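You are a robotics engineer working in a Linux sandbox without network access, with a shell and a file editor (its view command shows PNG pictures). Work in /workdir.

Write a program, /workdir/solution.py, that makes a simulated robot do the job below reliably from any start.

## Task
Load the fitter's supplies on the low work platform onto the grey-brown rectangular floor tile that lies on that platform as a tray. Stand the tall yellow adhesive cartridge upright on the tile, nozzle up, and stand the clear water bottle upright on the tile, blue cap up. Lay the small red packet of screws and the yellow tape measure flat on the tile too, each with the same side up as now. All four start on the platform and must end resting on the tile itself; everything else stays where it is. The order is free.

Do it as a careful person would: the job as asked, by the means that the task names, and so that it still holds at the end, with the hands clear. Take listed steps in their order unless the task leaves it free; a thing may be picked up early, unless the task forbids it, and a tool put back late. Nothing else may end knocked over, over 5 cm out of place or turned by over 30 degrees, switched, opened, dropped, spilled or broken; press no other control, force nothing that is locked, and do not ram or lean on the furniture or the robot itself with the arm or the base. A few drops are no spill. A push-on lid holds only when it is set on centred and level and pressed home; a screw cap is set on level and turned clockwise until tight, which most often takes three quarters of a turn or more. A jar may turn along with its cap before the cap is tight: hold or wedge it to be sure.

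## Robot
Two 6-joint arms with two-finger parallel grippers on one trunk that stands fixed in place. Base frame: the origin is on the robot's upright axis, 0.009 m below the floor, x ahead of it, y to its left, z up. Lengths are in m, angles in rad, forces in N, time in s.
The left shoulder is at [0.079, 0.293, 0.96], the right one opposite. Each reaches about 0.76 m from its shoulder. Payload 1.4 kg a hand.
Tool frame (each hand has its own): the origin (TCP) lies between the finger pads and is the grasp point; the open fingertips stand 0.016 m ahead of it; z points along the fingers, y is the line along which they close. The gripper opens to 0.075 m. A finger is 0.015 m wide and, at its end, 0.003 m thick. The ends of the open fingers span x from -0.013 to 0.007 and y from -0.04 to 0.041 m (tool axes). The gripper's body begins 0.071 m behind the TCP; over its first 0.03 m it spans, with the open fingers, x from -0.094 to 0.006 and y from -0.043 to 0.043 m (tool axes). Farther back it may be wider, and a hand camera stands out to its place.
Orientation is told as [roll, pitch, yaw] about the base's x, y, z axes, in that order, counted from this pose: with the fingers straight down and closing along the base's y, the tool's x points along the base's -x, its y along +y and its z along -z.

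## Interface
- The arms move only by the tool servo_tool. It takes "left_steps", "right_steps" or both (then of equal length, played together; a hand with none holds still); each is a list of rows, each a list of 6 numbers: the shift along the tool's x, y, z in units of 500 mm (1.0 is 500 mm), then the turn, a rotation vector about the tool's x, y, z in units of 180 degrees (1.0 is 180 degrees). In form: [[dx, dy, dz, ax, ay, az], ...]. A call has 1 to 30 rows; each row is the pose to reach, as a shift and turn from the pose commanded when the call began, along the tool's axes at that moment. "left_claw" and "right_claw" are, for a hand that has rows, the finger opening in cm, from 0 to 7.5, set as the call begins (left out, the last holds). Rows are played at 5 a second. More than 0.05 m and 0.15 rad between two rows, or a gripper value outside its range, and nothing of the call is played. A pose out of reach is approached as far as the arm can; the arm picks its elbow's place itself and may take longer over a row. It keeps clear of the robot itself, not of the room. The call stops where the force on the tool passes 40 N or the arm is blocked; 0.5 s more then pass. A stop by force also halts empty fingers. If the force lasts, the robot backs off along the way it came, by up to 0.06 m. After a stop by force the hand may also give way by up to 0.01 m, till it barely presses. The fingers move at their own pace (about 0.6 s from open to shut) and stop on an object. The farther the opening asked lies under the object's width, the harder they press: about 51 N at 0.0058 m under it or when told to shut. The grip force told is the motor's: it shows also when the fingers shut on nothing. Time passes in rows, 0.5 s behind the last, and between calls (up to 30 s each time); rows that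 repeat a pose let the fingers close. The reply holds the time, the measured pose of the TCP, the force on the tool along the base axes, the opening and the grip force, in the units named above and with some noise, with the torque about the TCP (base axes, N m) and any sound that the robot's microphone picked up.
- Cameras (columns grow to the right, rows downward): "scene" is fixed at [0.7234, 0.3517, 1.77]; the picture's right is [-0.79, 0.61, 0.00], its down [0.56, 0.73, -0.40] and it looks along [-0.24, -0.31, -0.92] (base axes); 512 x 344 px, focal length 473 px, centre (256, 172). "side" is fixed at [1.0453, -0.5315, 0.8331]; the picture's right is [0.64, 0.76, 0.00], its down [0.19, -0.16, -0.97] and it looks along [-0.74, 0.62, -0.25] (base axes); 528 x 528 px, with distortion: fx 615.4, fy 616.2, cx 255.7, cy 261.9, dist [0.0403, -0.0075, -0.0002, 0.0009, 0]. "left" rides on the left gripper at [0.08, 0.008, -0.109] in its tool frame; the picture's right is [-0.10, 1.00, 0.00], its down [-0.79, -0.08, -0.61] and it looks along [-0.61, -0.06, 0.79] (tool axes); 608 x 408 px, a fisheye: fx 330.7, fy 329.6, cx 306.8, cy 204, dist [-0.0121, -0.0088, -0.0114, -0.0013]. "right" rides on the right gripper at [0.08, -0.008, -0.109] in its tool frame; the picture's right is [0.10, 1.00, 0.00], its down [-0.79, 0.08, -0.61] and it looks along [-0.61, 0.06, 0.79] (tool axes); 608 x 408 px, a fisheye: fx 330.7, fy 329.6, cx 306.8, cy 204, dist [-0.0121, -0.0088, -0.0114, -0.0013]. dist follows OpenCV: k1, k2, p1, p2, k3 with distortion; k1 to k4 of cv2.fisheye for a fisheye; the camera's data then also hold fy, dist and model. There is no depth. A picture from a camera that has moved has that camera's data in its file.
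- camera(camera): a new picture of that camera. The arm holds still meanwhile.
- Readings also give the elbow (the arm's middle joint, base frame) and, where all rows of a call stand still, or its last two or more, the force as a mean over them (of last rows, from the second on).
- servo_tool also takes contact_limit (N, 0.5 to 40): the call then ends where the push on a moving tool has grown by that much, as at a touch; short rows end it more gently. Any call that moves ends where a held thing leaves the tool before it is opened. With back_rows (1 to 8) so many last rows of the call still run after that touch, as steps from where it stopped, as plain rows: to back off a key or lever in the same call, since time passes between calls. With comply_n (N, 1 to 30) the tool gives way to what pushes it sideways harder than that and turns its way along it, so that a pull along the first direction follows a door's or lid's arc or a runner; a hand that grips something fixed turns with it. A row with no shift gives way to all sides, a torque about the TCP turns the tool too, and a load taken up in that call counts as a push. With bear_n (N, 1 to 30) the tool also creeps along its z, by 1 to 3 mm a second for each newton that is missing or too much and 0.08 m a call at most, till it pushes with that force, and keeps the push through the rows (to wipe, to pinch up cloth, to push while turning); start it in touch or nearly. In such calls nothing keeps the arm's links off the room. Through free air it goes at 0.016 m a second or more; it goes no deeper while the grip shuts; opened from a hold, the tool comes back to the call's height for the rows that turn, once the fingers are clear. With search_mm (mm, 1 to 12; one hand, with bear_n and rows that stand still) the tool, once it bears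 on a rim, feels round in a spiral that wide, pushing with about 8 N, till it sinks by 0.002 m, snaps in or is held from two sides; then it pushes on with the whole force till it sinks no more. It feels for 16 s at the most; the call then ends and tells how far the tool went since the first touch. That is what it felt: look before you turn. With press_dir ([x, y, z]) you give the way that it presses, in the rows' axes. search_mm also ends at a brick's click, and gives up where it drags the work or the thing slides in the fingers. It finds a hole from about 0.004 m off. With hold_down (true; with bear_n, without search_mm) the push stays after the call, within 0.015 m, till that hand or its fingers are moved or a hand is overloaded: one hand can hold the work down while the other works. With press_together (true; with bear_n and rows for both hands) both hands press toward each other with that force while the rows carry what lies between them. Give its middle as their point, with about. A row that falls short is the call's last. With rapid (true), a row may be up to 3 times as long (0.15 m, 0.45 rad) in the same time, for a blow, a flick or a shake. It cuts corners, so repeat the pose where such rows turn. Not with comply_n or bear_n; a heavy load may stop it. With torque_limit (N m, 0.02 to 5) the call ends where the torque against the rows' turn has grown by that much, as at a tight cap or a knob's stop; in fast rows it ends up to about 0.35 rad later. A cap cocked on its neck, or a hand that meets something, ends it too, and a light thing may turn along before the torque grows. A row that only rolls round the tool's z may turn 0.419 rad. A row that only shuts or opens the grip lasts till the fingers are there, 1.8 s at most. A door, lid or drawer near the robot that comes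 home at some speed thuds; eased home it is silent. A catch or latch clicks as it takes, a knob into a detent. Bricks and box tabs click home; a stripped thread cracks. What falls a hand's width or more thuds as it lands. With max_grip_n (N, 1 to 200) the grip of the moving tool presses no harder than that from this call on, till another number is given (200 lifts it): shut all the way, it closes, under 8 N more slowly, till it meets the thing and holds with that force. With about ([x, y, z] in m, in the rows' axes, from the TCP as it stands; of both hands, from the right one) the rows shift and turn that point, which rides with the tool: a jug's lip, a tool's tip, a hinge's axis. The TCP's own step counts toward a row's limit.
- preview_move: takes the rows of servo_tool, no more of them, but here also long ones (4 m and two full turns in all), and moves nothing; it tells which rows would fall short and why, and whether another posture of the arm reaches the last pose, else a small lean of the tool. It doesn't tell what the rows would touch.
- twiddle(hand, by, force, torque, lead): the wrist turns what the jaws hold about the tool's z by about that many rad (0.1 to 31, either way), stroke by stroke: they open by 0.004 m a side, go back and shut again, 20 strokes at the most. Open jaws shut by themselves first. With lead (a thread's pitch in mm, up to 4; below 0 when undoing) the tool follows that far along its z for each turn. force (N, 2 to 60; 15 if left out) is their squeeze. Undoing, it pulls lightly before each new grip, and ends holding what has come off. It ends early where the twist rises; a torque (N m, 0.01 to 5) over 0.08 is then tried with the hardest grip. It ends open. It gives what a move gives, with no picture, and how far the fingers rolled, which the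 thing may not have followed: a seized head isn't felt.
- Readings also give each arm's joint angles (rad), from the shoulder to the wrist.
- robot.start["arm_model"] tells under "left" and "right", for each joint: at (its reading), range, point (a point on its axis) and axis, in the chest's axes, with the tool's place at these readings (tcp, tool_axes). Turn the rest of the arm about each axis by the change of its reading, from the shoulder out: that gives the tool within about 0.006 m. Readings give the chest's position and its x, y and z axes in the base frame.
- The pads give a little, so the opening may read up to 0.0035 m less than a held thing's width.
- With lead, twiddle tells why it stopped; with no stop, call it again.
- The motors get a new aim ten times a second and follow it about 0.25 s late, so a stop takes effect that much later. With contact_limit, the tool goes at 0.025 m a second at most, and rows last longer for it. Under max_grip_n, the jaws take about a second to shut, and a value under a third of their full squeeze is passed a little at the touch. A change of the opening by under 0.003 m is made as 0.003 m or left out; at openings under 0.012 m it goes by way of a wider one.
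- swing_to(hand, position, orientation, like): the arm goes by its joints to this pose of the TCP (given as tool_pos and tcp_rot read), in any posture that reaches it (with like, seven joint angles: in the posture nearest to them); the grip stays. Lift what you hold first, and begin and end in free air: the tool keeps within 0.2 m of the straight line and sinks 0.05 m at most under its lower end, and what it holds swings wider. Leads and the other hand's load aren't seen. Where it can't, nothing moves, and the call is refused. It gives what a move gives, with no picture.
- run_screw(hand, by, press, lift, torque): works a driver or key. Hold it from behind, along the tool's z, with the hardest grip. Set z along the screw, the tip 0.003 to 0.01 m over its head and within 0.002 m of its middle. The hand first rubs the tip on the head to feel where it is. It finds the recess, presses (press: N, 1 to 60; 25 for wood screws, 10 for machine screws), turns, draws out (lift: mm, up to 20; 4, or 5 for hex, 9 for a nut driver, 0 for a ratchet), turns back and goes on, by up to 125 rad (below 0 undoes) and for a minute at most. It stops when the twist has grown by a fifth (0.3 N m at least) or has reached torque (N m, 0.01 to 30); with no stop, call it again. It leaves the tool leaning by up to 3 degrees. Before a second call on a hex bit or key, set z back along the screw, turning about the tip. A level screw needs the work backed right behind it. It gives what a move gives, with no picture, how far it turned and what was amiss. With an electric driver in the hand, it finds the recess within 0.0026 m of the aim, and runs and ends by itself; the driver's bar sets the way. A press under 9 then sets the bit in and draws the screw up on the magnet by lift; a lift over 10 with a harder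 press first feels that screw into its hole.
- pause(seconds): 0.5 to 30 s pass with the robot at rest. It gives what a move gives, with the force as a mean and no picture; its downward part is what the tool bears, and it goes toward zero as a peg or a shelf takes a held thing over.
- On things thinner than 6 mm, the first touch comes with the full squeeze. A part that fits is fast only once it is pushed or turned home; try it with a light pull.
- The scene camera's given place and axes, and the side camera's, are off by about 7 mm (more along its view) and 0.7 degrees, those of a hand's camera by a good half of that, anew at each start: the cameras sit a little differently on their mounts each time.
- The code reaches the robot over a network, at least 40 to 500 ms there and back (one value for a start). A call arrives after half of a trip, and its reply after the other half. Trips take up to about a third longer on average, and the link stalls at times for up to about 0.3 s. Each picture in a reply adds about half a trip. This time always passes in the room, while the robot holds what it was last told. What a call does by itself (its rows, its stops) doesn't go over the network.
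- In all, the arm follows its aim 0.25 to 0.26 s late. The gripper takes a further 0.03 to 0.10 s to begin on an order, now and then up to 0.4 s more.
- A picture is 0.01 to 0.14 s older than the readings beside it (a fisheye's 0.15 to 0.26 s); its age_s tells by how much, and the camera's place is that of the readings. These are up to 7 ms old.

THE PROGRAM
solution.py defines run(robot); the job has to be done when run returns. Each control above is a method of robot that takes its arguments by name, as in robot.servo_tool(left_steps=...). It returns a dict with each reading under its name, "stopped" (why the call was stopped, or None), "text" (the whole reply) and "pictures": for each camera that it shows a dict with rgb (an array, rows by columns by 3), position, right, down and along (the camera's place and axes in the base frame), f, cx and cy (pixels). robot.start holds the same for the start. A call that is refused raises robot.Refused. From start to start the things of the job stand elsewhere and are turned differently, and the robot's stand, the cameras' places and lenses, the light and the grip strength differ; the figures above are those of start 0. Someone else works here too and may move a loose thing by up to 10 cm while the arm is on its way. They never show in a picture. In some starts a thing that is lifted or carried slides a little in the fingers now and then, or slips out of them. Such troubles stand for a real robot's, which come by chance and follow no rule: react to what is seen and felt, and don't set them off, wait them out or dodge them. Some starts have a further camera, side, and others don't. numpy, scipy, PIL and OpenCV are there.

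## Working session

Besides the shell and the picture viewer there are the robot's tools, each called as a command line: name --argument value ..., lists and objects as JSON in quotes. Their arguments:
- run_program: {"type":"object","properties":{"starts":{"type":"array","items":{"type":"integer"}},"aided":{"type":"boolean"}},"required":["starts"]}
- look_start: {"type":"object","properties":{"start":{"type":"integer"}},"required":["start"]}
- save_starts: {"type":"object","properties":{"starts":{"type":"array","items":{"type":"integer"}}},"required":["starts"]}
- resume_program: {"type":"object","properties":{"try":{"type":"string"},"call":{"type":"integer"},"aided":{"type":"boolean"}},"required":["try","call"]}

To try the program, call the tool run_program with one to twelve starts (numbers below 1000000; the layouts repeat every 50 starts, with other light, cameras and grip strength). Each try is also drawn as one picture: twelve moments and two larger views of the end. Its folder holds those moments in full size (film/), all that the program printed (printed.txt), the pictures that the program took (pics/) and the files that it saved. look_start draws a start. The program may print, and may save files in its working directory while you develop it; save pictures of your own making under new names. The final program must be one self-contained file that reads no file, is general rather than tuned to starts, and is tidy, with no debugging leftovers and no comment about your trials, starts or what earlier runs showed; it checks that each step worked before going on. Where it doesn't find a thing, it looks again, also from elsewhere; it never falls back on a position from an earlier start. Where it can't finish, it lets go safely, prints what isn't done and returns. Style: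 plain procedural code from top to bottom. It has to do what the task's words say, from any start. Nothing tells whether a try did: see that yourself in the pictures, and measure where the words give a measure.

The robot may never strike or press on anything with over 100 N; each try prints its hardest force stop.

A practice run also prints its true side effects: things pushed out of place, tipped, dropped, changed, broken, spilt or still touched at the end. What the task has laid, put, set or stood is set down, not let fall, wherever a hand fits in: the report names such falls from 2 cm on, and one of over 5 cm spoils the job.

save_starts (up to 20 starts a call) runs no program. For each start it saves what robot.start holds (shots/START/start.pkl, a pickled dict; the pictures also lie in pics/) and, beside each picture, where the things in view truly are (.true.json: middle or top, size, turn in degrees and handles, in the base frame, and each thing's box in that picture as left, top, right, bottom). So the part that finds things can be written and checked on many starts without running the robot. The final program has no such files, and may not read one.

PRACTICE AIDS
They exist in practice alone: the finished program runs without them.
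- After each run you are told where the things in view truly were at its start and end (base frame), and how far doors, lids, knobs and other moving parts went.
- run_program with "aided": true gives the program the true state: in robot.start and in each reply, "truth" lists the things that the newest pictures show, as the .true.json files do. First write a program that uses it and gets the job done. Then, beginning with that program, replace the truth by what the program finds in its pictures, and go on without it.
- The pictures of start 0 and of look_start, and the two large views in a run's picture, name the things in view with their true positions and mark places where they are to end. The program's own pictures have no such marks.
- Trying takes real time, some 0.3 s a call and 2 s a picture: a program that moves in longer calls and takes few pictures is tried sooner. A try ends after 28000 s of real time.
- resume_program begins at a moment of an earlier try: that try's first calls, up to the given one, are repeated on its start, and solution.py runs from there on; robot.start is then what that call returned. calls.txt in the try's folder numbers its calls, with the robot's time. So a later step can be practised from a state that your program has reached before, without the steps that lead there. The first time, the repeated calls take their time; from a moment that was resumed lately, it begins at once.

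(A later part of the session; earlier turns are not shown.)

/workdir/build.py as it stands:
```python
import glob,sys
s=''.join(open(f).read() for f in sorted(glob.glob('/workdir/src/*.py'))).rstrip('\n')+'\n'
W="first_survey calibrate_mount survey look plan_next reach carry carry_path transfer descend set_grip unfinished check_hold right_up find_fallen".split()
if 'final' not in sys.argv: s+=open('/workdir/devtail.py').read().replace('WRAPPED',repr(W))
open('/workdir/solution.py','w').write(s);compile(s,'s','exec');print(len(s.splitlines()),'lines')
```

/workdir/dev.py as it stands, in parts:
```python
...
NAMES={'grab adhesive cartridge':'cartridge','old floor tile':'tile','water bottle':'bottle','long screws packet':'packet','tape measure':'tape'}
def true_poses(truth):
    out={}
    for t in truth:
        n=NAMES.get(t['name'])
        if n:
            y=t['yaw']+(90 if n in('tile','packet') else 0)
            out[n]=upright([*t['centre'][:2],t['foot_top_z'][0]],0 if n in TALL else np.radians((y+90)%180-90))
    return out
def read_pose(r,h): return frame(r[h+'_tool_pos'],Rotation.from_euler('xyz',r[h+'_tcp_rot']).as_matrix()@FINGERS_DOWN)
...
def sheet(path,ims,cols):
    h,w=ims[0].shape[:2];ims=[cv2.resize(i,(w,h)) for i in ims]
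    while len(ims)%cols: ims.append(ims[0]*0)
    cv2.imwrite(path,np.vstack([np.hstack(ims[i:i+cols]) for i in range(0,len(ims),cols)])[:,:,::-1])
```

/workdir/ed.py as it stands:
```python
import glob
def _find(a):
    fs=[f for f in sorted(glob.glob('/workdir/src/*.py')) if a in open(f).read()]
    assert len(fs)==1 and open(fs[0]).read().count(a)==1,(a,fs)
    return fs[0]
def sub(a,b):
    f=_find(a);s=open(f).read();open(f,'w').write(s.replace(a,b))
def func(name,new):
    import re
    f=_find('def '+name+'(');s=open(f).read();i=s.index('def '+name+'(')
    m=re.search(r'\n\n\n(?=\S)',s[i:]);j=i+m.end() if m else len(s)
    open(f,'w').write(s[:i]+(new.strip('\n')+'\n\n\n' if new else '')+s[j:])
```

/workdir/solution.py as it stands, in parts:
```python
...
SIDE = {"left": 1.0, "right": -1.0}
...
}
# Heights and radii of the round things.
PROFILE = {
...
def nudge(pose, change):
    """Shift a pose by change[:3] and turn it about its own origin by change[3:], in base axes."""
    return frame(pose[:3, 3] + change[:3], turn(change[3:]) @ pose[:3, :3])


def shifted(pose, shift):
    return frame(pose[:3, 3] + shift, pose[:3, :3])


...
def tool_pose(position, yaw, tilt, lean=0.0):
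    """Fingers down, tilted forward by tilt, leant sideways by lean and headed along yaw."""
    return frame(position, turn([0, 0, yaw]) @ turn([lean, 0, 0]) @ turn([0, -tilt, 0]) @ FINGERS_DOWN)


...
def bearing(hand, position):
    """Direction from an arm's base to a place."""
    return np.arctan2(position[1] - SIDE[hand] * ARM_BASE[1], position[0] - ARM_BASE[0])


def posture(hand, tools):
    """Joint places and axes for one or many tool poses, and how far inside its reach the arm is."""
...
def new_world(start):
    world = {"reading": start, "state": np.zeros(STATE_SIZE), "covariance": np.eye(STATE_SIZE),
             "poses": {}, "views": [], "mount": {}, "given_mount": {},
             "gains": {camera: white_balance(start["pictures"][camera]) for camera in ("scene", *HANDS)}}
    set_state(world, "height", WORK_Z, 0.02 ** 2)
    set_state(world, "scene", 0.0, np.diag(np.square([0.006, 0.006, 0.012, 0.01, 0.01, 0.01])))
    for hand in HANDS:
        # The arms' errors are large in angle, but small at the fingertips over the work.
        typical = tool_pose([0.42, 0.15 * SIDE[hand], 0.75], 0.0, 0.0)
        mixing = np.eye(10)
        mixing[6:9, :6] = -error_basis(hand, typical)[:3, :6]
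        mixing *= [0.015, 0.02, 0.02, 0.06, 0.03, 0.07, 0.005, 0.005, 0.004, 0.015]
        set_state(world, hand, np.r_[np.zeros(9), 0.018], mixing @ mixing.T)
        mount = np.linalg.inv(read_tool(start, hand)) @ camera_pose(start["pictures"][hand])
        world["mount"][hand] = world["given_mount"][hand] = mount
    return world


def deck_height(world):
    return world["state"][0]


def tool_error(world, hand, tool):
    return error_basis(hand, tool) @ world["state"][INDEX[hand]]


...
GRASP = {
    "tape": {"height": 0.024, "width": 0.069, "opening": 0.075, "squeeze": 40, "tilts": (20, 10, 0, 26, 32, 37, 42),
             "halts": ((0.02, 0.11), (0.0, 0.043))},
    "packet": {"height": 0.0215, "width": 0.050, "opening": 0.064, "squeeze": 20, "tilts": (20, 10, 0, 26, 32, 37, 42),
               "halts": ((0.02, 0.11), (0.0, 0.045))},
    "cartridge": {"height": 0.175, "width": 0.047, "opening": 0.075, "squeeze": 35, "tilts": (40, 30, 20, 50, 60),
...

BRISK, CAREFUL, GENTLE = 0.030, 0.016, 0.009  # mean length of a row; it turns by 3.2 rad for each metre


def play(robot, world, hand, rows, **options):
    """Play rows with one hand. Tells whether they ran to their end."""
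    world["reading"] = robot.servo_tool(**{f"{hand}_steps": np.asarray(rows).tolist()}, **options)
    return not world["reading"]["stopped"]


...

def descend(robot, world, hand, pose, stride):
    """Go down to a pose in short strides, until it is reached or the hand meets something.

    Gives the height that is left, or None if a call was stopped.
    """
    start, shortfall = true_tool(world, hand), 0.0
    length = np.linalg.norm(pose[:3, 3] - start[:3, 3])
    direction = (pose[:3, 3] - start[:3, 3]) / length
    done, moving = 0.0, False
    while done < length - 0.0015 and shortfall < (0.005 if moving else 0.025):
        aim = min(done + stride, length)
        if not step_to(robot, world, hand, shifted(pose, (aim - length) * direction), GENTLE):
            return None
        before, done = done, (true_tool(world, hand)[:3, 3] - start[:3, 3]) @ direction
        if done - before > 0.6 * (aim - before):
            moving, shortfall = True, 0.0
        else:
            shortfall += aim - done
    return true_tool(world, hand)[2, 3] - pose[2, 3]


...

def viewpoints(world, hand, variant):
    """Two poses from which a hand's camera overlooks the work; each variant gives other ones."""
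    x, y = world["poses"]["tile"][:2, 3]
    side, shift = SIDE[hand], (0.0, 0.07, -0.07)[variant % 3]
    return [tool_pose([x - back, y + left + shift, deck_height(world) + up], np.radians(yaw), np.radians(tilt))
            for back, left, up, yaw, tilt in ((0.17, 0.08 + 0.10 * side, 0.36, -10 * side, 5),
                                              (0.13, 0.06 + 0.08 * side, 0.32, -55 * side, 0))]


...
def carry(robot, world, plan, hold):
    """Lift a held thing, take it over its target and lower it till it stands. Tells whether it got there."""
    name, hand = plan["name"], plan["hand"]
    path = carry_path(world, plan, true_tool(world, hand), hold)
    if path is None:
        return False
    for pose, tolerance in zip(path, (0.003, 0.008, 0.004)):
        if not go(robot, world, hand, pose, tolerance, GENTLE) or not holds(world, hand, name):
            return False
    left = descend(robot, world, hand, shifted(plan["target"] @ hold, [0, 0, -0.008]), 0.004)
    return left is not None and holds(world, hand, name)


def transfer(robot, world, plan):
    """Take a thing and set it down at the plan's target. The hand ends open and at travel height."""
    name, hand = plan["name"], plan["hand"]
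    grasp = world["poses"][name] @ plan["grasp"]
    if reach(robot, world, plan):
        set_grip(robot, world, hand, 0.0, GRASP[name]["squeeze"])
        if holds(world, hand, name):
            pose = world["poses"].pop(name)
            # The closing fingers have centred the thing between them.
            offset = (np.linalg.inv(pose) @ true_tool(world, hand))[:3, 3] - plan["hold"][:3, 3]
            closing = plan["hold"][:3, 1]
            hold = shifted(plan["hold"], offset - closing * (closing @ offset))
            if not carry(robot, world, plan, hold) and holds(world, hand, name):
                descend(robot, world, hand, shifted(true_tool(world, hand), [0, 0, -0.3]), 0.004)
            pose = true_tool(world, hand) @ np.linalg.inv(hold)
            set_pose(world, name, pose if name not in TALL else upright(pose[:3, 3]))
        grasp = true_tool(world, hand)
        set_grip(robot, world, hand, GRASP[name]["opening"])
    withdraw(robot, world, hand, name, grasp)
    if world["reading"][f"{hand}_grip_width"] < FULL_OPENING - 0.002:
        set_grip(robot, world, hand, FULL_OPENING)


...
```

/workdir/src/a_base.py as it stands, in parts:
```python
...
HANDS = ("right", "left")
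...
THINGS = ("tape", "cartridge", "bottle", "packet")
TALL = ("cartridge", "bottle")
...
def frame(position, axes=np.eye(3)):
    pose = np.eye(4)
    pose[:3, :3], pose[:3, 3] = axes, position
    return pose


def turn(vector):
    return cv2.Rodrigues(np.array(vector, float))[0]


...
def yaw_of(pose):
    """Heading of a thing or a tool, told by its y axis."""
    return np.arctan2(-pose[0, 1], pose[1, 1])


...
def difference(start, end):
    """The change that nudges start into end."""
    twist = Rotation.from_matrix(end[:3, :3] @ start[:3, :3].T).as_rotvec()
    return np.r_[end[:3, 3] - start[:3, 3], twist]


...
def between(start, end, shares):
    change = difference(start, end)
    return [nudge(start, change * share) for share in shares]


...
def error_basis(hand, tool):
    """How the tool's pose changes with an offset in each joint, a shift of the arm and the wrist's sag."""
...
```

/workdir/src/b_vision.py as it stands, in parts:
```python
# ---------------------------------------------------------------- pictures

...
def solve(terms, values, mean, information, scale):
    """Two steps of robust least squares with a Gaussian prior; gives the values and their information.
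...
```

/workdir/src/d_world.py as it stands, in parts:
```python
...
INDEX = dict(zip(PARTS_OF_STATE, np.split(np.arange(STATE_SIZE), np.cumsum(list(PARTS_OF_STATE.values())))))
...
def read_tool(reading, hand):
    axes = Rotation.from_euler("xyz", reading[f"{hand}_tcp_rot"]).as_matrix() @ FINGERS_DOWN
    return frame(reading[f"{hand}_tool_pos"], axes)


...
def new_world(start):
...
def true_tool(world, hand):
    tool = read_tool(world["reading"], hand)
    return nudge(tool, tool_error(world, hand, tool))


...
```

View /workdir/runs/004_start0/film.png

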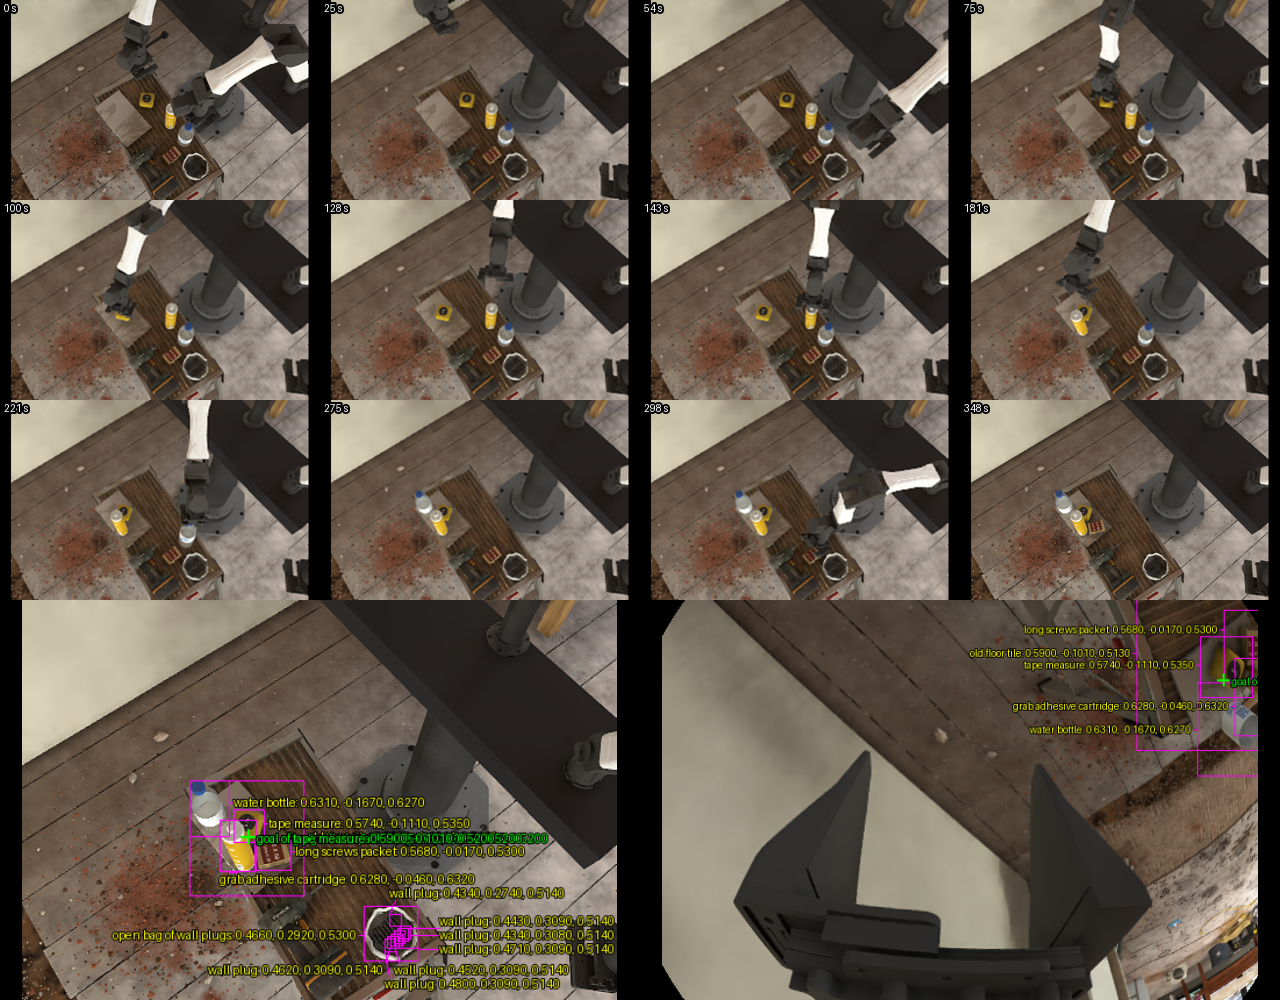

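```bash
cd /workdir && cat > an.py <<'EOF'
from dev import *
def load(f):
    L=pickle.load(open(f+'/log.pkl','rb'));N=pickle.load(open(f+'/notes.pkl','rb'))
    T={};TS=[]
    for n,k,r in L:
        T={**T,**{t['name']:t for t in r.get('truth',[])}};TS.append(T)
    return L,N,TS
def err(poses,TP):
    s=''
    for n in ('tile',)+THINGS:
        if n not in TP or n not in poses: s+=' %s(-)'%n[:2];continue
        d=difference(TP[n],poses[n]);per=np.pi/2 if n=='tape' else np.pi
        s+=' %s(%.0f %.0f %.0f%s)'%(n[:2],*(d[:3]*1000),'' if n in TALL else ' %.0f°'%np.degrees((d[5]+per/2)%per-per/2))
    return s
def calls(L,TS,a,b,name=None):
    for i in range(a,b+1):
        n,k,r=L[i]
        if n=='camera': print(i,'camera',k['camera']);continue
        h='left' if 'left_steps' in k else 'right';P=read_pose(r,h)
        rows=k.get(h+'_steps',[[0]*6])
        t=[v for kk,v in TS[i].items() if NAMES.get(kk)==name] if name else []
        print(i,h[0],len(rows),'cmd',(P[:3,:3]@rows[-1][:3]*500).round(1),'pos',(P[:3,3]*1000).round(1),'F',r[h+'_force'],'w %.1f'%(r[h+'_grip_width']*1000),r['stopped'] or '',*[(x['centre'],x.get('tilt')) for x in t])
if __name__=='__main__':
    f=glob.glob('runs/'+sys.argv[1])[-1];L,N,TS=load(f)
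    if len(sys.argv)>2: calls(L,TS,int(sys.argv[2]),int(sys.argv[3]),*sys.argv[4:])
    else:
        for i,n,text,poses,state in N:
            if n in('look','first_survey'): print(i,text.split()[2][:5],err(poses,true_poses(TS[i].values())),' '.join(x[:2] for x in text.split('view(')[-1].split('] ')) if n=='look' else '')
EOF
python an.py 004_start0; python an.py 004_start0 114 140 bottle;  python an.py 004_start0 163 178 packet
```

```text
20 0  ti(4 -6 -0 0°) ta(4 -6 0 0°) ca(3 -5 0) bo(4 -5 0) pa(4 -5 0 0°) 
25 scene  ti(5 -6 -0 0°) ta(4 -6 0 0°) ca(3 -5 -0) bo(4 -5 -0) pa(5 -6 0 0°) bo ca ta pa ti
27 right  ti(5 -5 -1 0°) ta(3 -5 -0 0°) ca(3 -5 -0) bo(4 -5 -0) pa(5 -6 0 0°) ta ti
30 right  ti(5 -5 -1 0°) ta(3 -6 -0 1°) ca(3 -5 -0) bo(4 -5 -0) pa(5 -6 0 0°) ta ti
56 right  ti(5 -5 -1 0°) ta(6 -5 -1 -1°) ca(3 -5 -0) bo(4 -5 -0) pa(5 -6 0 0°) ta ti
59 scene  ti(5 -5 -1 0°) ta(5 -5 -1 -1°) ca(3 -5 -1) bo(4 -4 -1) pa(4 -5 -1 0°) bo ca ta pa ti
62 scene  ti(5 -5 -1 0°) ta(5 -5 -1 -1°) ca(3 -5 -1) bo(4 -4 -1) pa(4 -5 -1 0°) bo ca ta pa ti
65 right  ti(5 -5 -1 0°) ta(5 -5 -1 -1°) ca(3 -5 -0) bo(4 -4 -1) pa(4 -5 -1 0°) bo ca
68 right  ti(5 -5 -1 0°) ta(5 -5 -0 -0°) ca(3 -5 0) bo(4 -4 -1) pa(4 -5 -1 0°) ca ta ti
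97 right  ti(4 -5 -1 0°) ta(5 -5 -0 -1°) ca(2 -6 -0) bo(4 -4 -1) pa(4 -5 -1 0°) ca ta ti
100 scene  ti(5 -5 -1 0°) ta(5 -5 -0 -1°) ca(4 -6 -0) bo(4 -4 -0) pa(4 -5 -0 0°) bo ca ta pa ti
103 scene  ti(5 -5 -1 0°) ta(5 -5 -0 -1°) ca(4 -6 -0) bo(4 -4 -0) pa(4 -5 -0 0°) bo ca ta pa ti
105 right  ti(5 -5 -1 0°) ta(5 -5 -0 -1°) ca(4 -6 -0) bo(4 -3 -0) pa(4 -5 -0 0°) bo
108 right  ti(5 -5 -1 0°) ta(5 -5 -0 -1°) ca(4 -6 -0) bo(4 -3 0) pa(4 -4 0 0°) bo pa
145 right  ti(4 -5 -1 0°) ta(5 -6 -0 -1°) ca(4 -5 -0) bo(3 -6 -0) pa(4 -4 0 0°) bo ca ta ti
148 scene  ti(4 -5 -1 0°) ta(5 -6 -0 -1°) ca(4 -5 -0) bo(4 -6 -0) pa(4 -5 0 0°) bo ca ta pa ti
151 scene  ti(4 -5 -1 0°) ta(4 -5 -0 -1°) ca(4 -5 -0) bo(4 -5 -0) pa(4 -5 0 0°) bo ca ta pa ti
153 left  ti(3 -6 -0 0°) ta(3 -6 0 -1°) ca(4 -6 0) bo(4 -5 -0) pa(2 -5 0 -0°) ca ta pa ti
157 left  ti(4 -7 -0 0°) ta(3 -6 0 -1°) ca(4 -5 0) bo(4 -5 -0) pa(1 -5 0 -0°) ca ta pa ti
184 left  ti(3 -6 -0 0°) ta(3 -6 0 -1°) ca(4 -5 0) bo(4 -5 -0) pa(4 -7 0 -0°) pa ti
187 scene  ti(3 -6 -0 0°) ta(3 -6 0 -1°) ca(4 -6 0) bo(3 -6 0) pa(3 -6 0 -0°) bo ca ta pa ti
114 r 7 cmd [0. 0. 0.] pos [428.7 166.1 719.7] F [-3.4, -6.2, 1.1] w 32.3  ([0.424, 0.166, 0.619], 0)
115 r 8 cmd [ 4.3  5.4 59.5] pos [413.2 145.9 734.2] F [2.5, 1.5, -5.9] w 31.9  ([0.407, 0.143, 0.631], 1)
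116 r 7 cmd [13.2 17.2 47.5] pos [425.  159.8 775.7] F [0.8, 0.1, -8.0] w 31.9  ([0.423, 0.165, 0.672], 4)
117 r 2 cmd [3.7 6.4 4.1] pos [429.6 166.9 784.5] F [-0.6, -0.8, -6.5] w 31.9  ([0.429, 0.174, 0.682], 6)
118 r 23 cmd [  35.2 -194.3  -10.3] pos [519.7   5.6 775.1] F [2.9, 2.2, -7.2] w 31.9  ([0.518, 0.016, 0.676], 6)
119 r 3 cmd [  7.8 -10.3   4.9] pos [524.1  -5.2 775.1] F [3.8, 2.5, -7.2] w 31.9  ([0.522, 0.003, 0.676], 5)
120 r 24 cmd [  40.1 -195.2    0.8] pos [ 629.3 -166.4  796.7] F [-3.4, -1.0, -4.4] w 31.9  ([0.63, -0.157, 0.699], 6)
121 r 4 cmd [ -2.1  -9.4 -16.7] pos [ 627.5 -173.3  780.1] F [-6.9, -1.7, -3.8] w 31.9  ([0.626, -0.166, 0.683], 4)
122 r 2 cmd [ 0.1 -0.2 -4.1] pos [ 629.6 -174.7  777.3] F [-5.0, -0.5, -3.3] w 31.9  ([0.629, -0.17, 0.68], 4)
123 r 2 cmd [-2.   1.1 -4. ] pos [ 631.6 -173.6  777.5] F [0.3, 0.3, -2.9] w 31.9  ([0.632, -0.169, 0.68], 5)
124 r 2 cmd [-4.1  0.  -3.9] pos [ 628.3 -174.4  771.7] F [-2.0, -1.1, -3.4] w 31.9  ([0.628, -0.17, 0.675], 4)
125 r 2 cmd [-0.8  0.7 -4. ] pos [ 627.2 -174.7  769.6] F [-8.1, -1.7, -3.3] w 31.9  ([0.627, -0.17, 0.672], 4)
126 r 2 cmd [ 0.2  0.9 -4. ] pos [ 624.2 -173.9  761.8] F [-4.7, -1.0, -3.3] w 31.9  ([0.623, -0.171, 0.664], 3)
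127 r 2 cmd [ 3.3 -0.2 -4.1] pos [ 626.6 -174.3  755.9] F [-8.3, -1.8, -4.3] w 31.9  ([0.625, -0.17, 0.659], 4)
128 r 2 cmd [ 1. -0. -4.] pos [ 631.4 -172.7  756.1] F [-1.2, -0.7, -3.8] w 31.9  ([0.633, -0.168, 0.659], 5)
129 r 2 cmd [-4.  -1.6 -3.8] pos [ 629.7 -175.1  753.8] F [5.8, 2.0, -4.2] w 31.9  ([0.63, -0.169, 0.656], 5)
130 r 2 cmd [-2.3  0.7 -4. ] pos [ 626.5 -174.   746.9] F [-3.5, -0.8, -3.0] w 31.9  ([0.626, -0.171, 0.65], 4)
131 r 2 cmd [ 0.9 -0.6 -4. ] pos [ 625.9 -175.3  741.3] F [-2.2, -0.4, -1.7] w 31.9  ([0.624, -0.171, 0.644], 4)
132 r 2 cmd [ 1.5  0.5 -4. ] pos [ 627.2 -174.3  738.6] F [-2.6, -0.5, -2.5] w 31.9  ([0.626, -0.17, 0.642], 4)
133 r 2 cmd [ 0.2 -0.6 -4. ] pos [ 628.6 -175.1  733.5] F [-7.6, -1.6, -2.0] w 31.9  ([0.628, -0.169, 0.636], 4)
134 r 2 cmd [-1.2 -0.  -3.9] pos [ 627.  -175.1  729.6] F [1.2, 1.4, -4.4] w 31.9  ([0.626, -0.17, 0.632], 4)
135 r 2 cmd [ 0.4 -0.1 -4. ] pos [ 626.3 -175.   725.9] F [-7.3, -0.7, -2.2] w 31.9  ([0.625, -0.17, 0.629], 4)
136 r 2 cmd [ 1.1 -0.4 -4. ] pos [ 628.5 -174.4  725.5] F [-6.9, -1.3, -2.0] w 31.9  ([0.626, -0.17, 0.629], 3)
137 r 2 cmd [-1.1 -1.  -4. ] pos [ 630.5 -173.9  725.1] F [-5.8, -1.1, -1.5] w 31.7  ([0.627, -0.169, 0.628], 2)
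138 r 7 cmd [0. 0. 0.] pos [ 642.7 -171.8  731.1] F [-1.4, -0.3, -1.5] w 59.8  ([0.631, -0.167, 0.627], 0)
139 r 4 cmd [-21.   -4.1  24.8] pos [ 627.1 -174.4  758.3] F [6.4, 0.7, -2.5] w 59.8  ([0.631, -0.167, 0.627], 0)
140 r 2 cmd [-6.3 -1.5 -3.1] pos [ 623.  -175.2  756. ] F [4.5, 0.5, -2.2] w 59.8  ([0.631, -0.167, 0.627], 0)
163 l 2 cmd [ 0.2 -0.1 -8. ] pos [496.6 179.5 553.7] F [-1.5, 0.3, 3.5] w 64.0  ([0.518, 0.188, 0.522], 0)
164 l 2 cmd [-2.2  1.5 -4.3] pos [493.1 182.1 549.1] F [-1.6, 0.3, 2.8] w 64.0  ([0.518, 0.188, 0.522], 0)
165 l 7 cmd [0. 0. 0.] pos [493.3 182.3 549.2] F [-1.7, -0.2, 3.3] w 50.4  ([0.518, 0.19, 0.522], 0)
166 l 5 cmd [-0.3  0.1 31.9] pos [485.6 185.3 570.7] F [2.3, -0.7, -4.6] w 50.4  ([0.51, 0.194, 0.543], 1)
167 l 3 cmd [ 7.  -2.7 10.4] pos [491.9 182.8 580.6] F [0.3, 0.4, -2.7] w 50.4  ([0.516, 0.191, 0.553], 0)
168 l 18 cmd [ -83.7 -126.8   12.8] pos [436.7  43.8 583.9] F [-1.3, 1.1, -0.3] w 50.4  ([0.464, 0.053, 0.555], 4)
169 l 15 cmd [ 89.7 -77.7   3.7] pos [542.6 -20.3 590.5] F [-3.7, 2.0, 4.0] w 50.4  ([0.566, -0.019, 0.561], 10)
170 l 3 cmd [-3.1  5.1 -9.1] pos [539.6 -14.6 580.4] F [-4.9, 2.7, 4.4] w 50.4  ([0.562, -0.013, 0.551], 10)
171 l 2 cmd [ 0.1 -0.1 -4. ] pos [540.  -14.  575.7] F [-2.4, 1.8, 2.9] w 50.4  ([0.562, -0.013, 0.546], 10)
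172 l 2 cmd [-0.2 -0.9 -4. ] pos [538.8 -14.3 572.1] F [-4.4, 2.4, 3.0] w 50.4  ([0.562, -0.012, 0.542], 10)
173 l 2 cmd [ 1.1 -0.7 -3.9] pos [539.1 -15.2 568.3] F [-4.1, 3.2, 3.5] w 50.4  ([0.562, -0.012, 0.538], 10)
174 l 2 cmd [ 0.8  0.  -4. ] pos [539.7 -15.2 564.3] F [-3.8, 2.9, 3.9] w 50.4  ([0.563, -0.013, 0.535], 10)
175 l 2 cmd [ 0.3 -0.1 -4. ] pos [542.9 -17.2 564.1] F [-3.7, 2.3, 4.2] w 50.4  ([0.566, -0.015, 0.534], 10)
176 l 2 cmd [-2.9  1.9 -4.2] pos [544.4 -17.2 563.9] F [-8.3, 4.5, 8.6] w 50.4  ([0.568, -0.015, 0.534], 10)
177 l 7 cmd [0. 0. 0.] pos [545.2 -18.  563.9] F [-2.6, 2.6, 5.0] w 64.3  ([0.568, -0.017, 0.53], 0)
178 l 4 cmd [-0.9  0.8 44.9] pos [538.7 -12.8 593.8] F [3.4, -3.0, -3.8] w 64.3  ([0.568, -0.017, 0.53], 0)
```

```bash
cd /workdir && cat > an3.py <<'EOF'
from an import *
f=glob.glob('runs/'+sys.argv[1])[-1];L,N,TS=load(f)
for i,n,text,poses,state in N:
    if n in('look','first_survey') and 'scene' not in text:
        for h in HANDS:
            if h in text or n!='look': print(i,h[0],np.degrees(state[INDEX[h]][[0,1,2,3,4,5,9]]).round(1),(state[INDEX[h]][6:9]*1000).round(1))
w=new_world(L[0][2])
for i,h,nm in [(37,'right','tape'),(39,'right','tape'),(42,'right','tape'),(44,'right','tape'),(50,'right','tape'),(75,'right','cartridge'),(78,'right','cartridge'),(80,'right','cartridge'),(83,'right','cartridge'),(89,'right','cartridge')]:
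    w['state']=[x for x in N if x[0]<=i][-1][4];w['reading']=L[i][2]
    T=true_tool(w,h);c=[v for k,v in TS[i].items() if NAMES.get(k)==nm][0]
    print(i,nm,(T[:3,3]*1000).round(1),'true-est',((c['centre']-T[:3,3])*1000).round(1),'true-read',((c['centre']-read_tool(L[i][2],h)[:3,3])*1000).round(1),c['tilt'],c['yaw'],round(np.degrees(yaw_of(T)),1))
EOF
python an3.py 004_start0
```

```text
20 r [-0.2 -0.4 -0.1 -2.2 -1.6  0.7  1. ] [-11.5  -3.9  -2.6]
20 l [-1.2  2.2 -1.6  3.1 -0.4 -0.1  0.7] [14.   7.8  8.7]
27 r [-0.5 -0.3  0.1 -2.4 -1.4  0.4  1. ] [-11.1  -3.4  -1.2]
30 r [-0.6 -0.4  0.1 -2.2 -1.5  0.2  1.2] [-10.9  -1.3  -1.6]
56 r [-0.7 -0.3 -0.  -2.3 -1.4  0.   1.2] [-11.1  -0.8  -1. ]
65 r [-0.5 -0.6  0.2 -2.3 -1.4  0.4  1.1] [-10.6  -2.7  -2.5]
68 r [-0.5 -0.5  0.1 -2.3 -1.5  0.3  1.1] [-11.1  -2.5  -2.7]
97 r [-0.5 -0.5  0.  -2.2 -1.4  0.3  1.1] [-11.2  -2.6  -2.5]
105 r [-0.4 -0.4  0.1 -2.3 -1.4  0.4  1.1] [-11.   -3.5  -2.3]
108 r [-0.4 -0.1 -0.1 -2.3 -1.4  0.4  1.2] [-11.1  -3.6  -0.7]
145 r [-0.4 -0.1 -0.2 -2.3 -1.4  0.4  1.2] [-11.1  -3.7  -0.4]
153 l [-0.8  1.8 -2.3  4.3 -0.4  0.4  0.3] [13.2  6.2  2.3]
157 l [-0.8  1.3 -2.   4.4 -0.5  0.5  0.2] [13.8  5.4  0.4]
184 l [-0.7  1.4 -2.1  4.4 -0.5  0.5  0.2] [13.4  5.3  0.6]
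37 tape [ 441.4 -111.4  532.3] true-est [ 3.6 11.4 -5.3] true-read [ 5.6  6.5 -2.8] 0 -136.0 42.3
39 tape [ 438.9 -113.   562.3] true-est [ 3.1 11.  -5.3] true-read [ 4.9  6.1 -2.9] 1 -136.0 42.2
42 tape [ 504.6 -118.   564.5] true-est [ 2.4 14.  -5.5] true-read [ 4.2  7.6 -2.8] 0 -138.0 40.0
44 tape [ 568.2 -126.3  558.8] true-est [ 1.8 14.3 -6.8] true-read [ 3.6  6.7 -3.8] 1 -140.0 37.7
50 tape [ 572.5 -125.3  541.7] true-est [ 1.5 14.3 -5.7] true-read [ 3.4  6.7 -2.6] 0 -140.0 37.9
75 cartridge [430.6  56.7 685.1] true-est [ -1.6   7.3 -61.1] true-read [ -1.3   4.4 -56.6] 0 -69.0 44.4
78 cartridge [427.9  53.  714.7] true-est [ -3.9   6.  -62.7] true-read [ -3.8   3.  -58.3] 1 -69.0 44.3
80 cartridge [530.3  48.7 735.2] true-est [ -2.3  12.3 -62.2] true-read [ -2.3   7.2 -57. ] 2 -78.0 34.5
83 cartridge [624.9 -60.2 711.1] true-est [ -2.9  12.2 -61.1] true-read [ -3.2   4.6 -55.8] 0 -90.0 22.9
89 cartridge [627.9 -58.6 693.9] true-est [ -1.9  12.6 -60.9] true-read [ -2.2   5.  -55.5] 1 -90.0 23.0
```

```bash
cd /workdir && cat > an4.py <<'EOF'
from an import *
def lags(L):
    cmd={h:read_tool(L[0][2],h) for h in HANDS};prev=dict(cmd);out=[]
    for i,(n,k,r) in enumerate(L):
        if n!='servo_tool': continue
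        h='left' if 'left_steps' in k else 'right';row=np.array(k[h+'_steps'][-1])
        cmd[h]=cmd[h]@frame(row[:3]*.5,turn(row[3:]*np.pi));P=read_tool(r,h);J=error_basis(h,P)[:,:6]
        dq=np.linalg.solve(J,difference(P,cmd[h]));mv=np.linalg.solve(error_basis(h,between(prev[h],P,[.5])[0])[:,:6],difference(prev[h],P));prev[h]=P
        out.append((i,h,dq,J.T@np.r_[r[h+'_force'],r[h+'_wrist_torque']],mv,J[2]))
    return out
if __name__=='__main__':
    L,N,TS=load(glob.glob('runs/'+sys.argv[1])[-1])
    o=lags(L)
    for h in HANDS:
        D=np.array([x[2] for x in o if x[1]==h]);T=np.array([x[3] for x in o if x[1]==h])
        for j in range(6):
            p=np.polyfit(T[:,j],D[:,j],1);print(h,j,'kp %.1f off %.2f° res %.2f°'%(-1/p[0],np.degrees(p[1]),np.degrees(np.std(D[:,j]-np.polyval(p,T[:,j])))))
    np.set_printoptions(formatter={'float':lambda x:'%5.2f'%x})
    for i,h,dq,t,mv,_ in o:
        if int(sys.argv[2])<=i<=int(sys.argv[3]): print(i,'lag',np.degrees(dq),'mv',np.degrees(mv))
EOF
python an4.py 004_start0 104 128
```

```text
right 0 kp 236.2 off 0.02° res 0.19°
right 1 kp 79.5 off 0.14° res 0.78°
right 2 kp 293.8 off -0.07° res 0.43°
right 3 kp 79.0 off -0.73° res 1.37°
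right 4 kp -119.5 off -0.03° res 0.31°
right 5 kp 43.3 off 0.03° res 0.18°
left 0 kp 221.8 off -0.03° res 0.25°
left 1 kp 67.0 off 1.02° res 2.64°
left 2 kp -40.3 off -2.71° res 5.13°
left 3 kp 20.6 off 1.70° res 3.52°
left 4 kp -89.3 off -0.14° res 0.31°
left 5 kp 45.1 off 0.33° res 0.37°
104 lag [ 0.36  0.68  0.24 -0.32 -0.19 -0.18] mv [ 0.54  2.16  3.70 -6.26  0.05 -0.07]
106 lag [ 0.36  0.77 -0.33 -0.05 -0.33  0.04] mv [ 0.04  9.20 -8.97  0.29  0.00 -0.02]
107 lag [ 0.35  0.25  0.49 -0.45 -0.44  0.19] mv [ 0.03  0.60 -1.36  0.65 -0.05  0.08]
109 lag [ 0.32  0.24  0.51 -0.46 -0.42  0.17] mv [ 0.03  0.01 -0.02  0.01 -0.02  0.03]
110 lag [ 0.33  0.58  0.16 -0.55 -0.49  0.24] mv [-0.00  0.95 -0.28 -0.79 -0.06  0.10]
111 lag [ 0.49  0.34  0.16 -0.93 -0.57  0.35] mv [-0.17  1.83 -1.34  0.03  0.02 -0.05]
112 lag [ 0.33  0.71 -0.57 -0.38 -0.33  0.37] mv [ 0.30  1.41 -0.97 -1.25 -0.31  0.06]
113 lag [ 0.16  0.59 -0.35 -0.07 -0.06  0.34] mv [ 0.01  1.35 -1.68  0.10 -0.03  0.06]
114 lag [ 0.20  0.32  0.17 -0.31 -0.04  0.22] mv [-0.03  0.28 -0.52  0.25 -0.02  0.12]
115 lag [ 0.25 -4.14  0.09 -2.20 -0.01  0.22] mv [-0.05 -2.83 -0.06  9.30  0.00  0.00]
116 lag [ 0.36 -4.50  0.34 -3.63 -0.10  0.20] mv [-0.07 -4.02 -0.28 -0.57  0.07  0.02]
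117 lag [ 0.44 -4.26  1.00 -4.47 -0.29  0.12] mv [ 0.05  0.08 -1.63 -0.06  0.11  0.05]
118 lag [-0.22 -3.60 -0.13 -3.43  0.33  0.32] mv [-18.62 -9.35 20.64 -11.31  1.02  1.68]
119 lag [-0.14 -3.88 -0.71 -2.97 -0.22 -0.13] mv [-0.92 -0.04 -0.23  0.95 -0.69 -0.86]
120 lag [-0.25 -1.75 -0.83 -3.44  0.36  0.25] mv [-19.65  4.80 -14.04  7.83  0.90  0.62]
121 lag [-0.21 -1.75 -0.74 -3.71 -0.26 -0.23] mv [-0.36  1.91 -0.34 -0.14 -0.73 -0.77]
122 lag [-0.08 -1.80 -0.38 -3.83 -0.18 -0.13] mv [ 0.09  0.38  0.06 -0.83 -0.82 -0.50]
123 lag [-0.03 -1.54 -0.11 -3.52 -0.12  0.02] mv [ 0.06  0.01  0.19 -0.83  0.03 -0.05]
124 lag [ 0.04 -1.77 -0.14 -3.18 -0.06  0.19] mv [-0.01  0.33  0.45 -0.04  0.00 -0.01]
125 lag [ 0.14 -1.34 -0.54 -3.17 -0.10  0.15] mv [-0.05 -0.04  0.57 -0.48  0.10  0.20]
126 lag [ 0.09 -1.58 -0.77 -3.48 -0.12  0.08] mv [ 0.14  0.79  0.02 -0.01 -0.02  0.02]
127 lag [ 0.13 -1.93 -0.39 -4.00 -0.23 -0.00] mv [-0.12  0.99 -0.41 -0.86  0.12 -0.01]
128 lag [ 0.05 -1.60 -0.26 -3.55 -0.21 -0.15] mv [ 0.09  0.13  0.25 -1.75 -0.13  0.03]
```

```bash
cd /workdir && sed -i 's/dq=np.linalg.solve(J,difference(P,cmd\[h\]))/dq=np.linalg.solve(error_basis(h,between(P,cmd[h],[.5])[0])[:,:6],difference(P,cmd[h]))/' an4.py && python an.py 004_start0 26 53 tape | cut -c1-120; python an4.py 004_start0 1 20 | tail -14; python - <<'EOF'
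import sys; sys.path.insert(0,'/workdir')
from an4 import *
L,N,TS=load('runs/004_start0');o=lags(L)
for nm,a,b in [('tape',39,48),('cart',77,87),('bottle',116,134)]:
    D=np.array([x[2] for x in o if a<=x[0]<=b]);Jz=np.array([x[5] for x in o if a<=x[0]<=b])
    print(nm,D.mean(0)[1:4]/Jz.mean(0)[1:4]*[80,80,10])
EOF
```

```text
26 r 13 cmd [  -2.3    1.4 -177. ] pos [ 429.5 -119.9  640.8] F [-2.8, -0.4, 2.7] w 75.0  ([0.445, -0.1, 0.527], 0)
27 camera right
28 r 6 cmd [ 11.3  16.  -67.6] pos [ 441.9 -101.4  575.5] F [-1.3, -0.8, 2.9] w 75.0  ([0.445, -0.1, 0.527], 0)
29 r 2 cmd [-0.9 -2.9 -2.4] pos [ 441.9 -102.9  572.7] F [-1.8, -1.4, 2.9] w 75.0  ([0.445, -0.1, 0.527], 0)
30 camera right
31 r 3 cmd [-0.4 -0.7 -8. ] pos [ 442.2 -104.2  565.4] F [0.2, 0.1, 0.8] w 75.0  ([0.445, -0.1, 0.527], 0)
32 r 2 cmd [-1.1  0.  -8. ] pos [ 439.  -105.   556.3] F [-2.8, -2.4, 4.6] w 75.0  ([0.445, -0.1, 0.527], 0)
33 r 2 cmd [ 1.7  0.1 -8.2] pos [ 441.9 -104.5  549. ] F [-1.7, -1.1, 3.0] w 75.0  ([0.445, -0.1, 0.527], 0)
34 r 2 cmd [-1.6 -0.9 -7.9] pos [ 440.  -105.7  540.7] F [-2.1, 0.3, 3.1] w 75.0  ([0.445, -0.1, 0.527], 0)
35 r 2 cmd [-0.2 -0.4 -8. ] pos [ 440.1 -105.1  533.3] F [-3.3, -1.4, 3.8] w 75.0  ([0.445, -0.1, 0.527], 0)
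36 r 2 cmd [-0.4 -1.2 -2.9] pos [ 438.9 -106.3  529.8] F [-1.7, 0.2, 3.4] w 75.0  ([0.445, -0.1, 0.527], 0)
37 r 7 cmd [0. 0. 0.] pos [ 439.4 -106.5  529.8] F [0.0, -0.2, 3.7] w 67.8  ([0.445, -0.1, 0.527], 0)
38 r 5 cmd [ 1.4  0.7 31.6] pos [ 424.6 -113.3  546.7] F [1.7, 0.9, -5.5] w 67.8  ([0.429, -0.107, 0.543], 2)
39 r 4 cmd [14.5  6.7 15.3] pos [ 437.1 -108.1  559.9] F [2.1, 1.0, -5.8] w 67.8  ([0.442, -0.102, 0.557], 1)
40 r 2 cmd [2.5 1.7 1.5] pos [ 437.5 -108.2  560. ] F [0.0, 0.7, -6.7] w 67.8  ([0.442, -0.102, 0.557], 1)
41 r 9 cmd [65.7 -7.1  3.3] pos [ 513.2 -107.3  574.7] F [-7.2, -2.0, 3.1] w 67.8  ([0.518, -0.1, 0.572], 1)
42 r 3 cmd [-10.1  -5.5 -13.2] pos [ 502.8 -111.6  561.8] F [-3.8, -1.5, 0.6] w 67.8  ([0.507, -0.104, 0.559], 0)
43 r 9 cmd [ 64.2 -10.1  -0.9] pos [ 567.6 -118.4  560.5] F [-6.4, -0.3, 1.3] w 67.8  ([0.571, -0.112, 0.557], 0)
44 r 2 cmd [-0.1 -0.1 -4. ] pos [ 566.4 -118.7  555.8] F [-5.9, -1.7, 1.6] w 67.8  ([0.57, -0.112, 0.552], 1)
45 r 2 cmd [ 1.1  0.1 -4. ] pos [ 568.7 -118.3  552.5] F [-3.1, -0.2, -0.4] w 67.8  ([0.572, -0.111, 0.549], 0)
46 r 2 cmd [-1.3 -0.4 -4. ] pos [ 567.1 -119.   548.8] F [-5.6, -2.8, 2.3] w 67.8  ([0.57, -0.112, 0.545], 1)
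47 r 2 cmd [ 0.3  0.2 -4. ] pos [ 567.5 -119.   544.3] F [-3.4, -0.3, 0.4] w 67.8  ([0.571, -0.112, 0.541], 1)
48 r 2 cmd [-0.1  0.1 -4. ] pos [ 567.6 -119.4  540.7] F [-4.1, -0.1, 1.0] w 67.8  ([0.572, -0.112, 0.537], 0)
49 r 2 cmd [-0.4  0.4 -3.9] pos [ 569.6 -118.1  538.5] F [-6.3, -1.7, 2.0] w 67.8  ([0.573, -0.111, 0.536], 0)
50 r 2 cmd [-2.4 -1.  -4. ] pos [ 570.6 -117.7  538.6] F [-3.7, 0.2, 3.1] w 67.8  ([0.574, -0.111, 0.536], 0)
51 r 7 cmd [0. 0. 0.] pos [ 570.  -116.9  538.9] F [0.5, -0.3, 0.0] w 75.0  ([0.574, -0.111, 0.535], 0)
52 r 4 cmd [ 0.3 -1.  42.7] pos [ 573.2 -116.9  574.6] F [3.2, 2.3, -3.0] w 75.0  ([0.574, -0.111, 0.535], 0)
53 r 6 cmd [-16.4 -12.3  74.5] pos [ 554.6 -128.5  647.1] F [4.2, 1.7, -3.2] w 75.0  ([0.574, -0.111, 0.535], 0)
left 5 kp 35.4 off 0.36° res 0.40°
1 lag [-0.05 -0.56  0.18 -0.07  0.28  0.12] mv [-23.32 -24.91 24.82 -5.38 -0.87 -23.46]
2 lag [-0.26  0.91 -0.97  0.47  0.12  0.08] mv [-47.18  2.59 -6.23  8.66  0.80 -2.23]
3 lag [ 0.23 -0.99  0.36  0.01 -0.27  0.46] mv [21.16 -9.51  6.08 -1.13 -0.04 20.77]
4 lag [ 0.39  0.60 -0.38  0.18 -0.36 -0.19] mv [47.41  2.61 -7.31  9.37 -0.62  3.48]
7 lag [ 0.48  0.32 -0.22 -0.36 -0.46  0.34] mv [45.79 -2.91  5.83 -7.93  0.39  1.53]
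8 lag [ 0.18  0.41 -0.16 -0.17 -0.47  0.24] mv [25.36 17.02 -30.69 14.05 -2.13 14.58]
10 lag [ 0.25  0.90 -0.86  0.35  0.11 -0.45] mv [ 1.45 14.85 -16.13  6.15  0.71 -42.51]
13 lag [-0.06 -0.83  0.50 -0.23  0.20  0.26] mv [-24.83 -29.43 44.58 -19.77  0.15 28.33]
14 lag [-0.30  0.57 -0.46  0.23  0.27  0.09] mv [-47.70  1.15 -5.16  8.44  0.64 -1.77]
15 lag [-0.13  0.48 -0.49 -0.23  0.23  0.16] mv [-46.29 -3.81  7.56 -8.78 -0.48 -3.06]
16 lag [-0.17  0.76 -0.59  0.30  0.25 -0.21] mv [-31.81 23.62 -41.27 18.03  2.68 -20.49]
18 lag [ 0.66 14025064162190724.00 -28603935892205584.00 14578871730014864.00 -0.06  1.34] mv [-4.87 26.66 -39.57 13.24 -1.69 38.98]
19 lag [ 0.06 -3834789397622908.00 7809348549891769.00 -3974559152268854.50 -0.26  0.74] mv [ 0.27 -1.45  4.60  1.16  0.10  1.02]
tape [1.1387 4.3858 2.9086]
cart [3.1959 6.0244 4.4094]
bottle [4.5129 3.3043 6.3038]
```

```bash
cd /workdir && cat > pic.py <<'EOF'
from an import *
f=glob.glob('runs/'+sys.argv[1])[-1];L=pickle.load(open(f+'/log.pkl','rb'))
ims=[]
for a in sys.argv[2:]:
    n,k,r=L[int(a)];im=cv2.resize((255*(r['pictures'][k['camera']]['rgb']/255)**0.8).astype(np.uint8),(608,408));cv2.putText(im,a,(5,20),0,.7,(255,0,0),2);ims.append(im)
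sheet('v/p.png',ims,min(2,len(ims)))
EOF
python pic.py 004_start0 108 157
```

```text
(no output)
```

View /workdir/v/p.png

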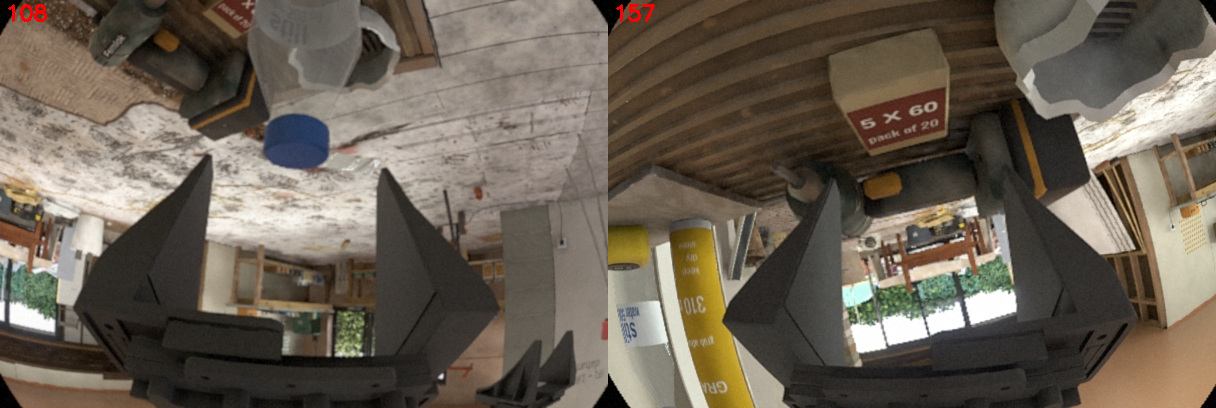

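```bash
cd /workdir && python - <<'EOF'
from ed import *
sub('''BRISK, CAREFUL, GENTLE = 0.030, 0.016, 0.009  # mean length of a row; it turns by 3.2 rad for each metre
''','''BRISK, CAREFUL, GENTLE = 0.024, 0.016, 0.009  # mean length of a row; 3 rad count as a metre
JOINT_STIFFNESS = np.array([80.0, 80.0, 80.0, 10.0, 10.0, 10.0])  # N m per rad
JOINT_DRAG = np.radians([0.18, 0.45, 0.35, 0.2, 0.2, 0.15])  # how far friction keeps a joint behind its aim
''')
func('step_to','''
def aim_for(hand, tool, drag, load):
    """The command that keeps the soft joints at a tool pose, against their friction and a load in N."""
    jacobian = error_basis(hand, tool)[:, :6]
    lead = drag + load * jacobian[2] / JOINT_STIFFNESS
    return nudge(tool, error_basis(hand, nudge(tool, jacobian @ lead / 2))[:, :6] @ lead)


def step_to(robot, world, hand, pose, pace, load=None):
    """One straight, eased move toward a true pose, taking up a new load on the way. Tells whether it ran through."""
    now, goal = read_tool(world["reading"], hand), pose
    for _ in range(3):
        goal = nudge(pose, -tool_error(world, hand, goal))
    drag, old_load = world["drag"][hand], world["load"][hand]
    added = 0.0 if load is None else load - old_load
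    shift, twist = np.linalg.norm(difference(now, goal).reshape(2, 3), axis=1)
    needed = max(shift, twist / 3, 0.008 * abs(added), 1e-6) / pace
    shares = np.linspace(0, 1, min(int(needed), 28) + 2)[1:]
    shares = np.r_[shares ** 2 * (3 - 2 * shares), 1.0] * min(1.0, 29 / needed)
    rows, last, origin = [], now, aim_for(hand, now, drag, old_load)
    for share, tool in zip(shares, between(now, goal, shares)):
        turned = np.linalg.lstsq(error_basis(hand, tool)[:, :6], difference(last, tool), rcond=None)[0]
        drag, last = np.clip(drag + turned, -JOINT_DRAG, JOINT_DRAG), tool
        change = difference(origin, aim_for(hand, tool, drag, old_load + share * added))
        rows.append((change.reshape(2, 3) @ origin[:3, :3] / [[0.5], [np.pi]]).ravel())
    world["drag"][hand], world["load"][hand] = drag, old_load + added
    return play(robot, world, hand, rows)
''')
sub('''"poses": {}, "views": [], "mount": {}, "given_mount": {},
''','''"poses": {}, "views": [], "mount": {}, "given_mount": {},
             "drag": dict.fromkeys(HANDS, np.zeros(6)), "load": dict.fromkeys(HANDS, 0.0),
''')
func('descend','''
def descend(robot, world, hand, pose, stride):
    """Go down to a pose in short strides, until it is reached or the hand meets something.

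    Gives the height that is left, or None if a call was stopped.
    """
    start, shortfall = true_tool(world, hand), 0.0
    length = np.linalg.norm(pose[:3, 3] - start[:3, 3])
    direction = (pose[:3, 3] - start[:3, 3]) / length
    done = 0.0
    while done < length - 0.0015 and shortfall < 0.013:
        aim = min(done + stride, length)
        if not step_to(robot, world, hand, shifted(pose, (aim - length) * direction), GENTLE):
            return None
        before, done = done, (true_tool(world, hand)[:3, 3] - start[:3, 3]) @ direction
        shortfall = 0.0 if done - before > 0.6 * (aim - before) else shortfall + aim - done
    return true_tool(world, hand)[2, 3] - pose[2, 3]
''')
func('viewpoints','''
def within_reach(hand, pose):
    """The pose, drawn toward the arm's base as far as it must be."""
    inward = -0.01 * turn([0, 0, bearing(hand, pose[:3, 3])])[:, 0]
    for _ in range(30):
        if posture(hand, pose)["spare"] > 0.018:
            break
        pose = shifted(pose, inward)
    return pose


def viewpoints(world, hand, variant):
    """Two poses from which a hand's camera overlooks the work; each variant gives other ones."""
    x, y = world["poses"]["tile"][:2, 3]
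    side, shift = SIDE[hand], (0.0, 0.07, -0.07)[variant % 3]
    stations = ((0.17, 0.08 + 0.10 * side, 0.36, -10 * side, 5), (0.13, 0.06 + 0.08 * side, 0.32, -55 * side, 0))
    return [within_reach(hand, tool_pose([x - back, y + left + shift, deck_height(world) + up], *np.radians(angles)))
            for back, left, up, *angles in stations]
''')
sub('''    for pose, tolerance in zip(path, (0.003, 0.008, 0.004)):''','''    step_to(robot, world, hand, shifted(true_tool(world, hand), [0, 0, 0.004]), GENTLE, WEIGHT[name])
    for pose, tolerance in zip(path, (0.004, 0.008, 0.004)):''')
sub('''shifted(plan["target"] @ hold, [0, 0, -0.008]), 0.004)''','''shifted(plan["target"] @ hold, [0, 0, -0.010]), 0.006)''')
sub('''            pose = true_tool(world, hand) @ np.linalg.inv(hold)
''','''            step_to(robot, world, hand, shifted(true_tool(world, hand), [0, 0, 0.010]), GENTLE, 0.0)
            pose = true_tool(world, hand) @ np.linalg.inv(hold)
''')
sub('''# Heights and radii of the round things.''','''WEIGHT = {"tape": 2.4, "packet": 1.4, "cartridge": 4.2, "bottle": 5.2}  # N
# Heights and radii of the round things.''')
EOF
cat > exp.py <<'EOF'

_run2 = run
def run(robot):
    if int(robot.start["left_tool_pos"][0] * 1e4) % 2:
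        GRASP["bottle"] = {"height": 0.135, "width": 0.062, "opening": 0.075, "squeeze": 30, "tilts": (58, 64), "halts": ((0.06, 0.135), (0.055, 0.02))}
    else:
        GRASP["bottle"]["height"] = 0.219
    _run2(robot)
EOF
python build.py; cat exp.py >> solution.py
```

```text
1344 lines
```

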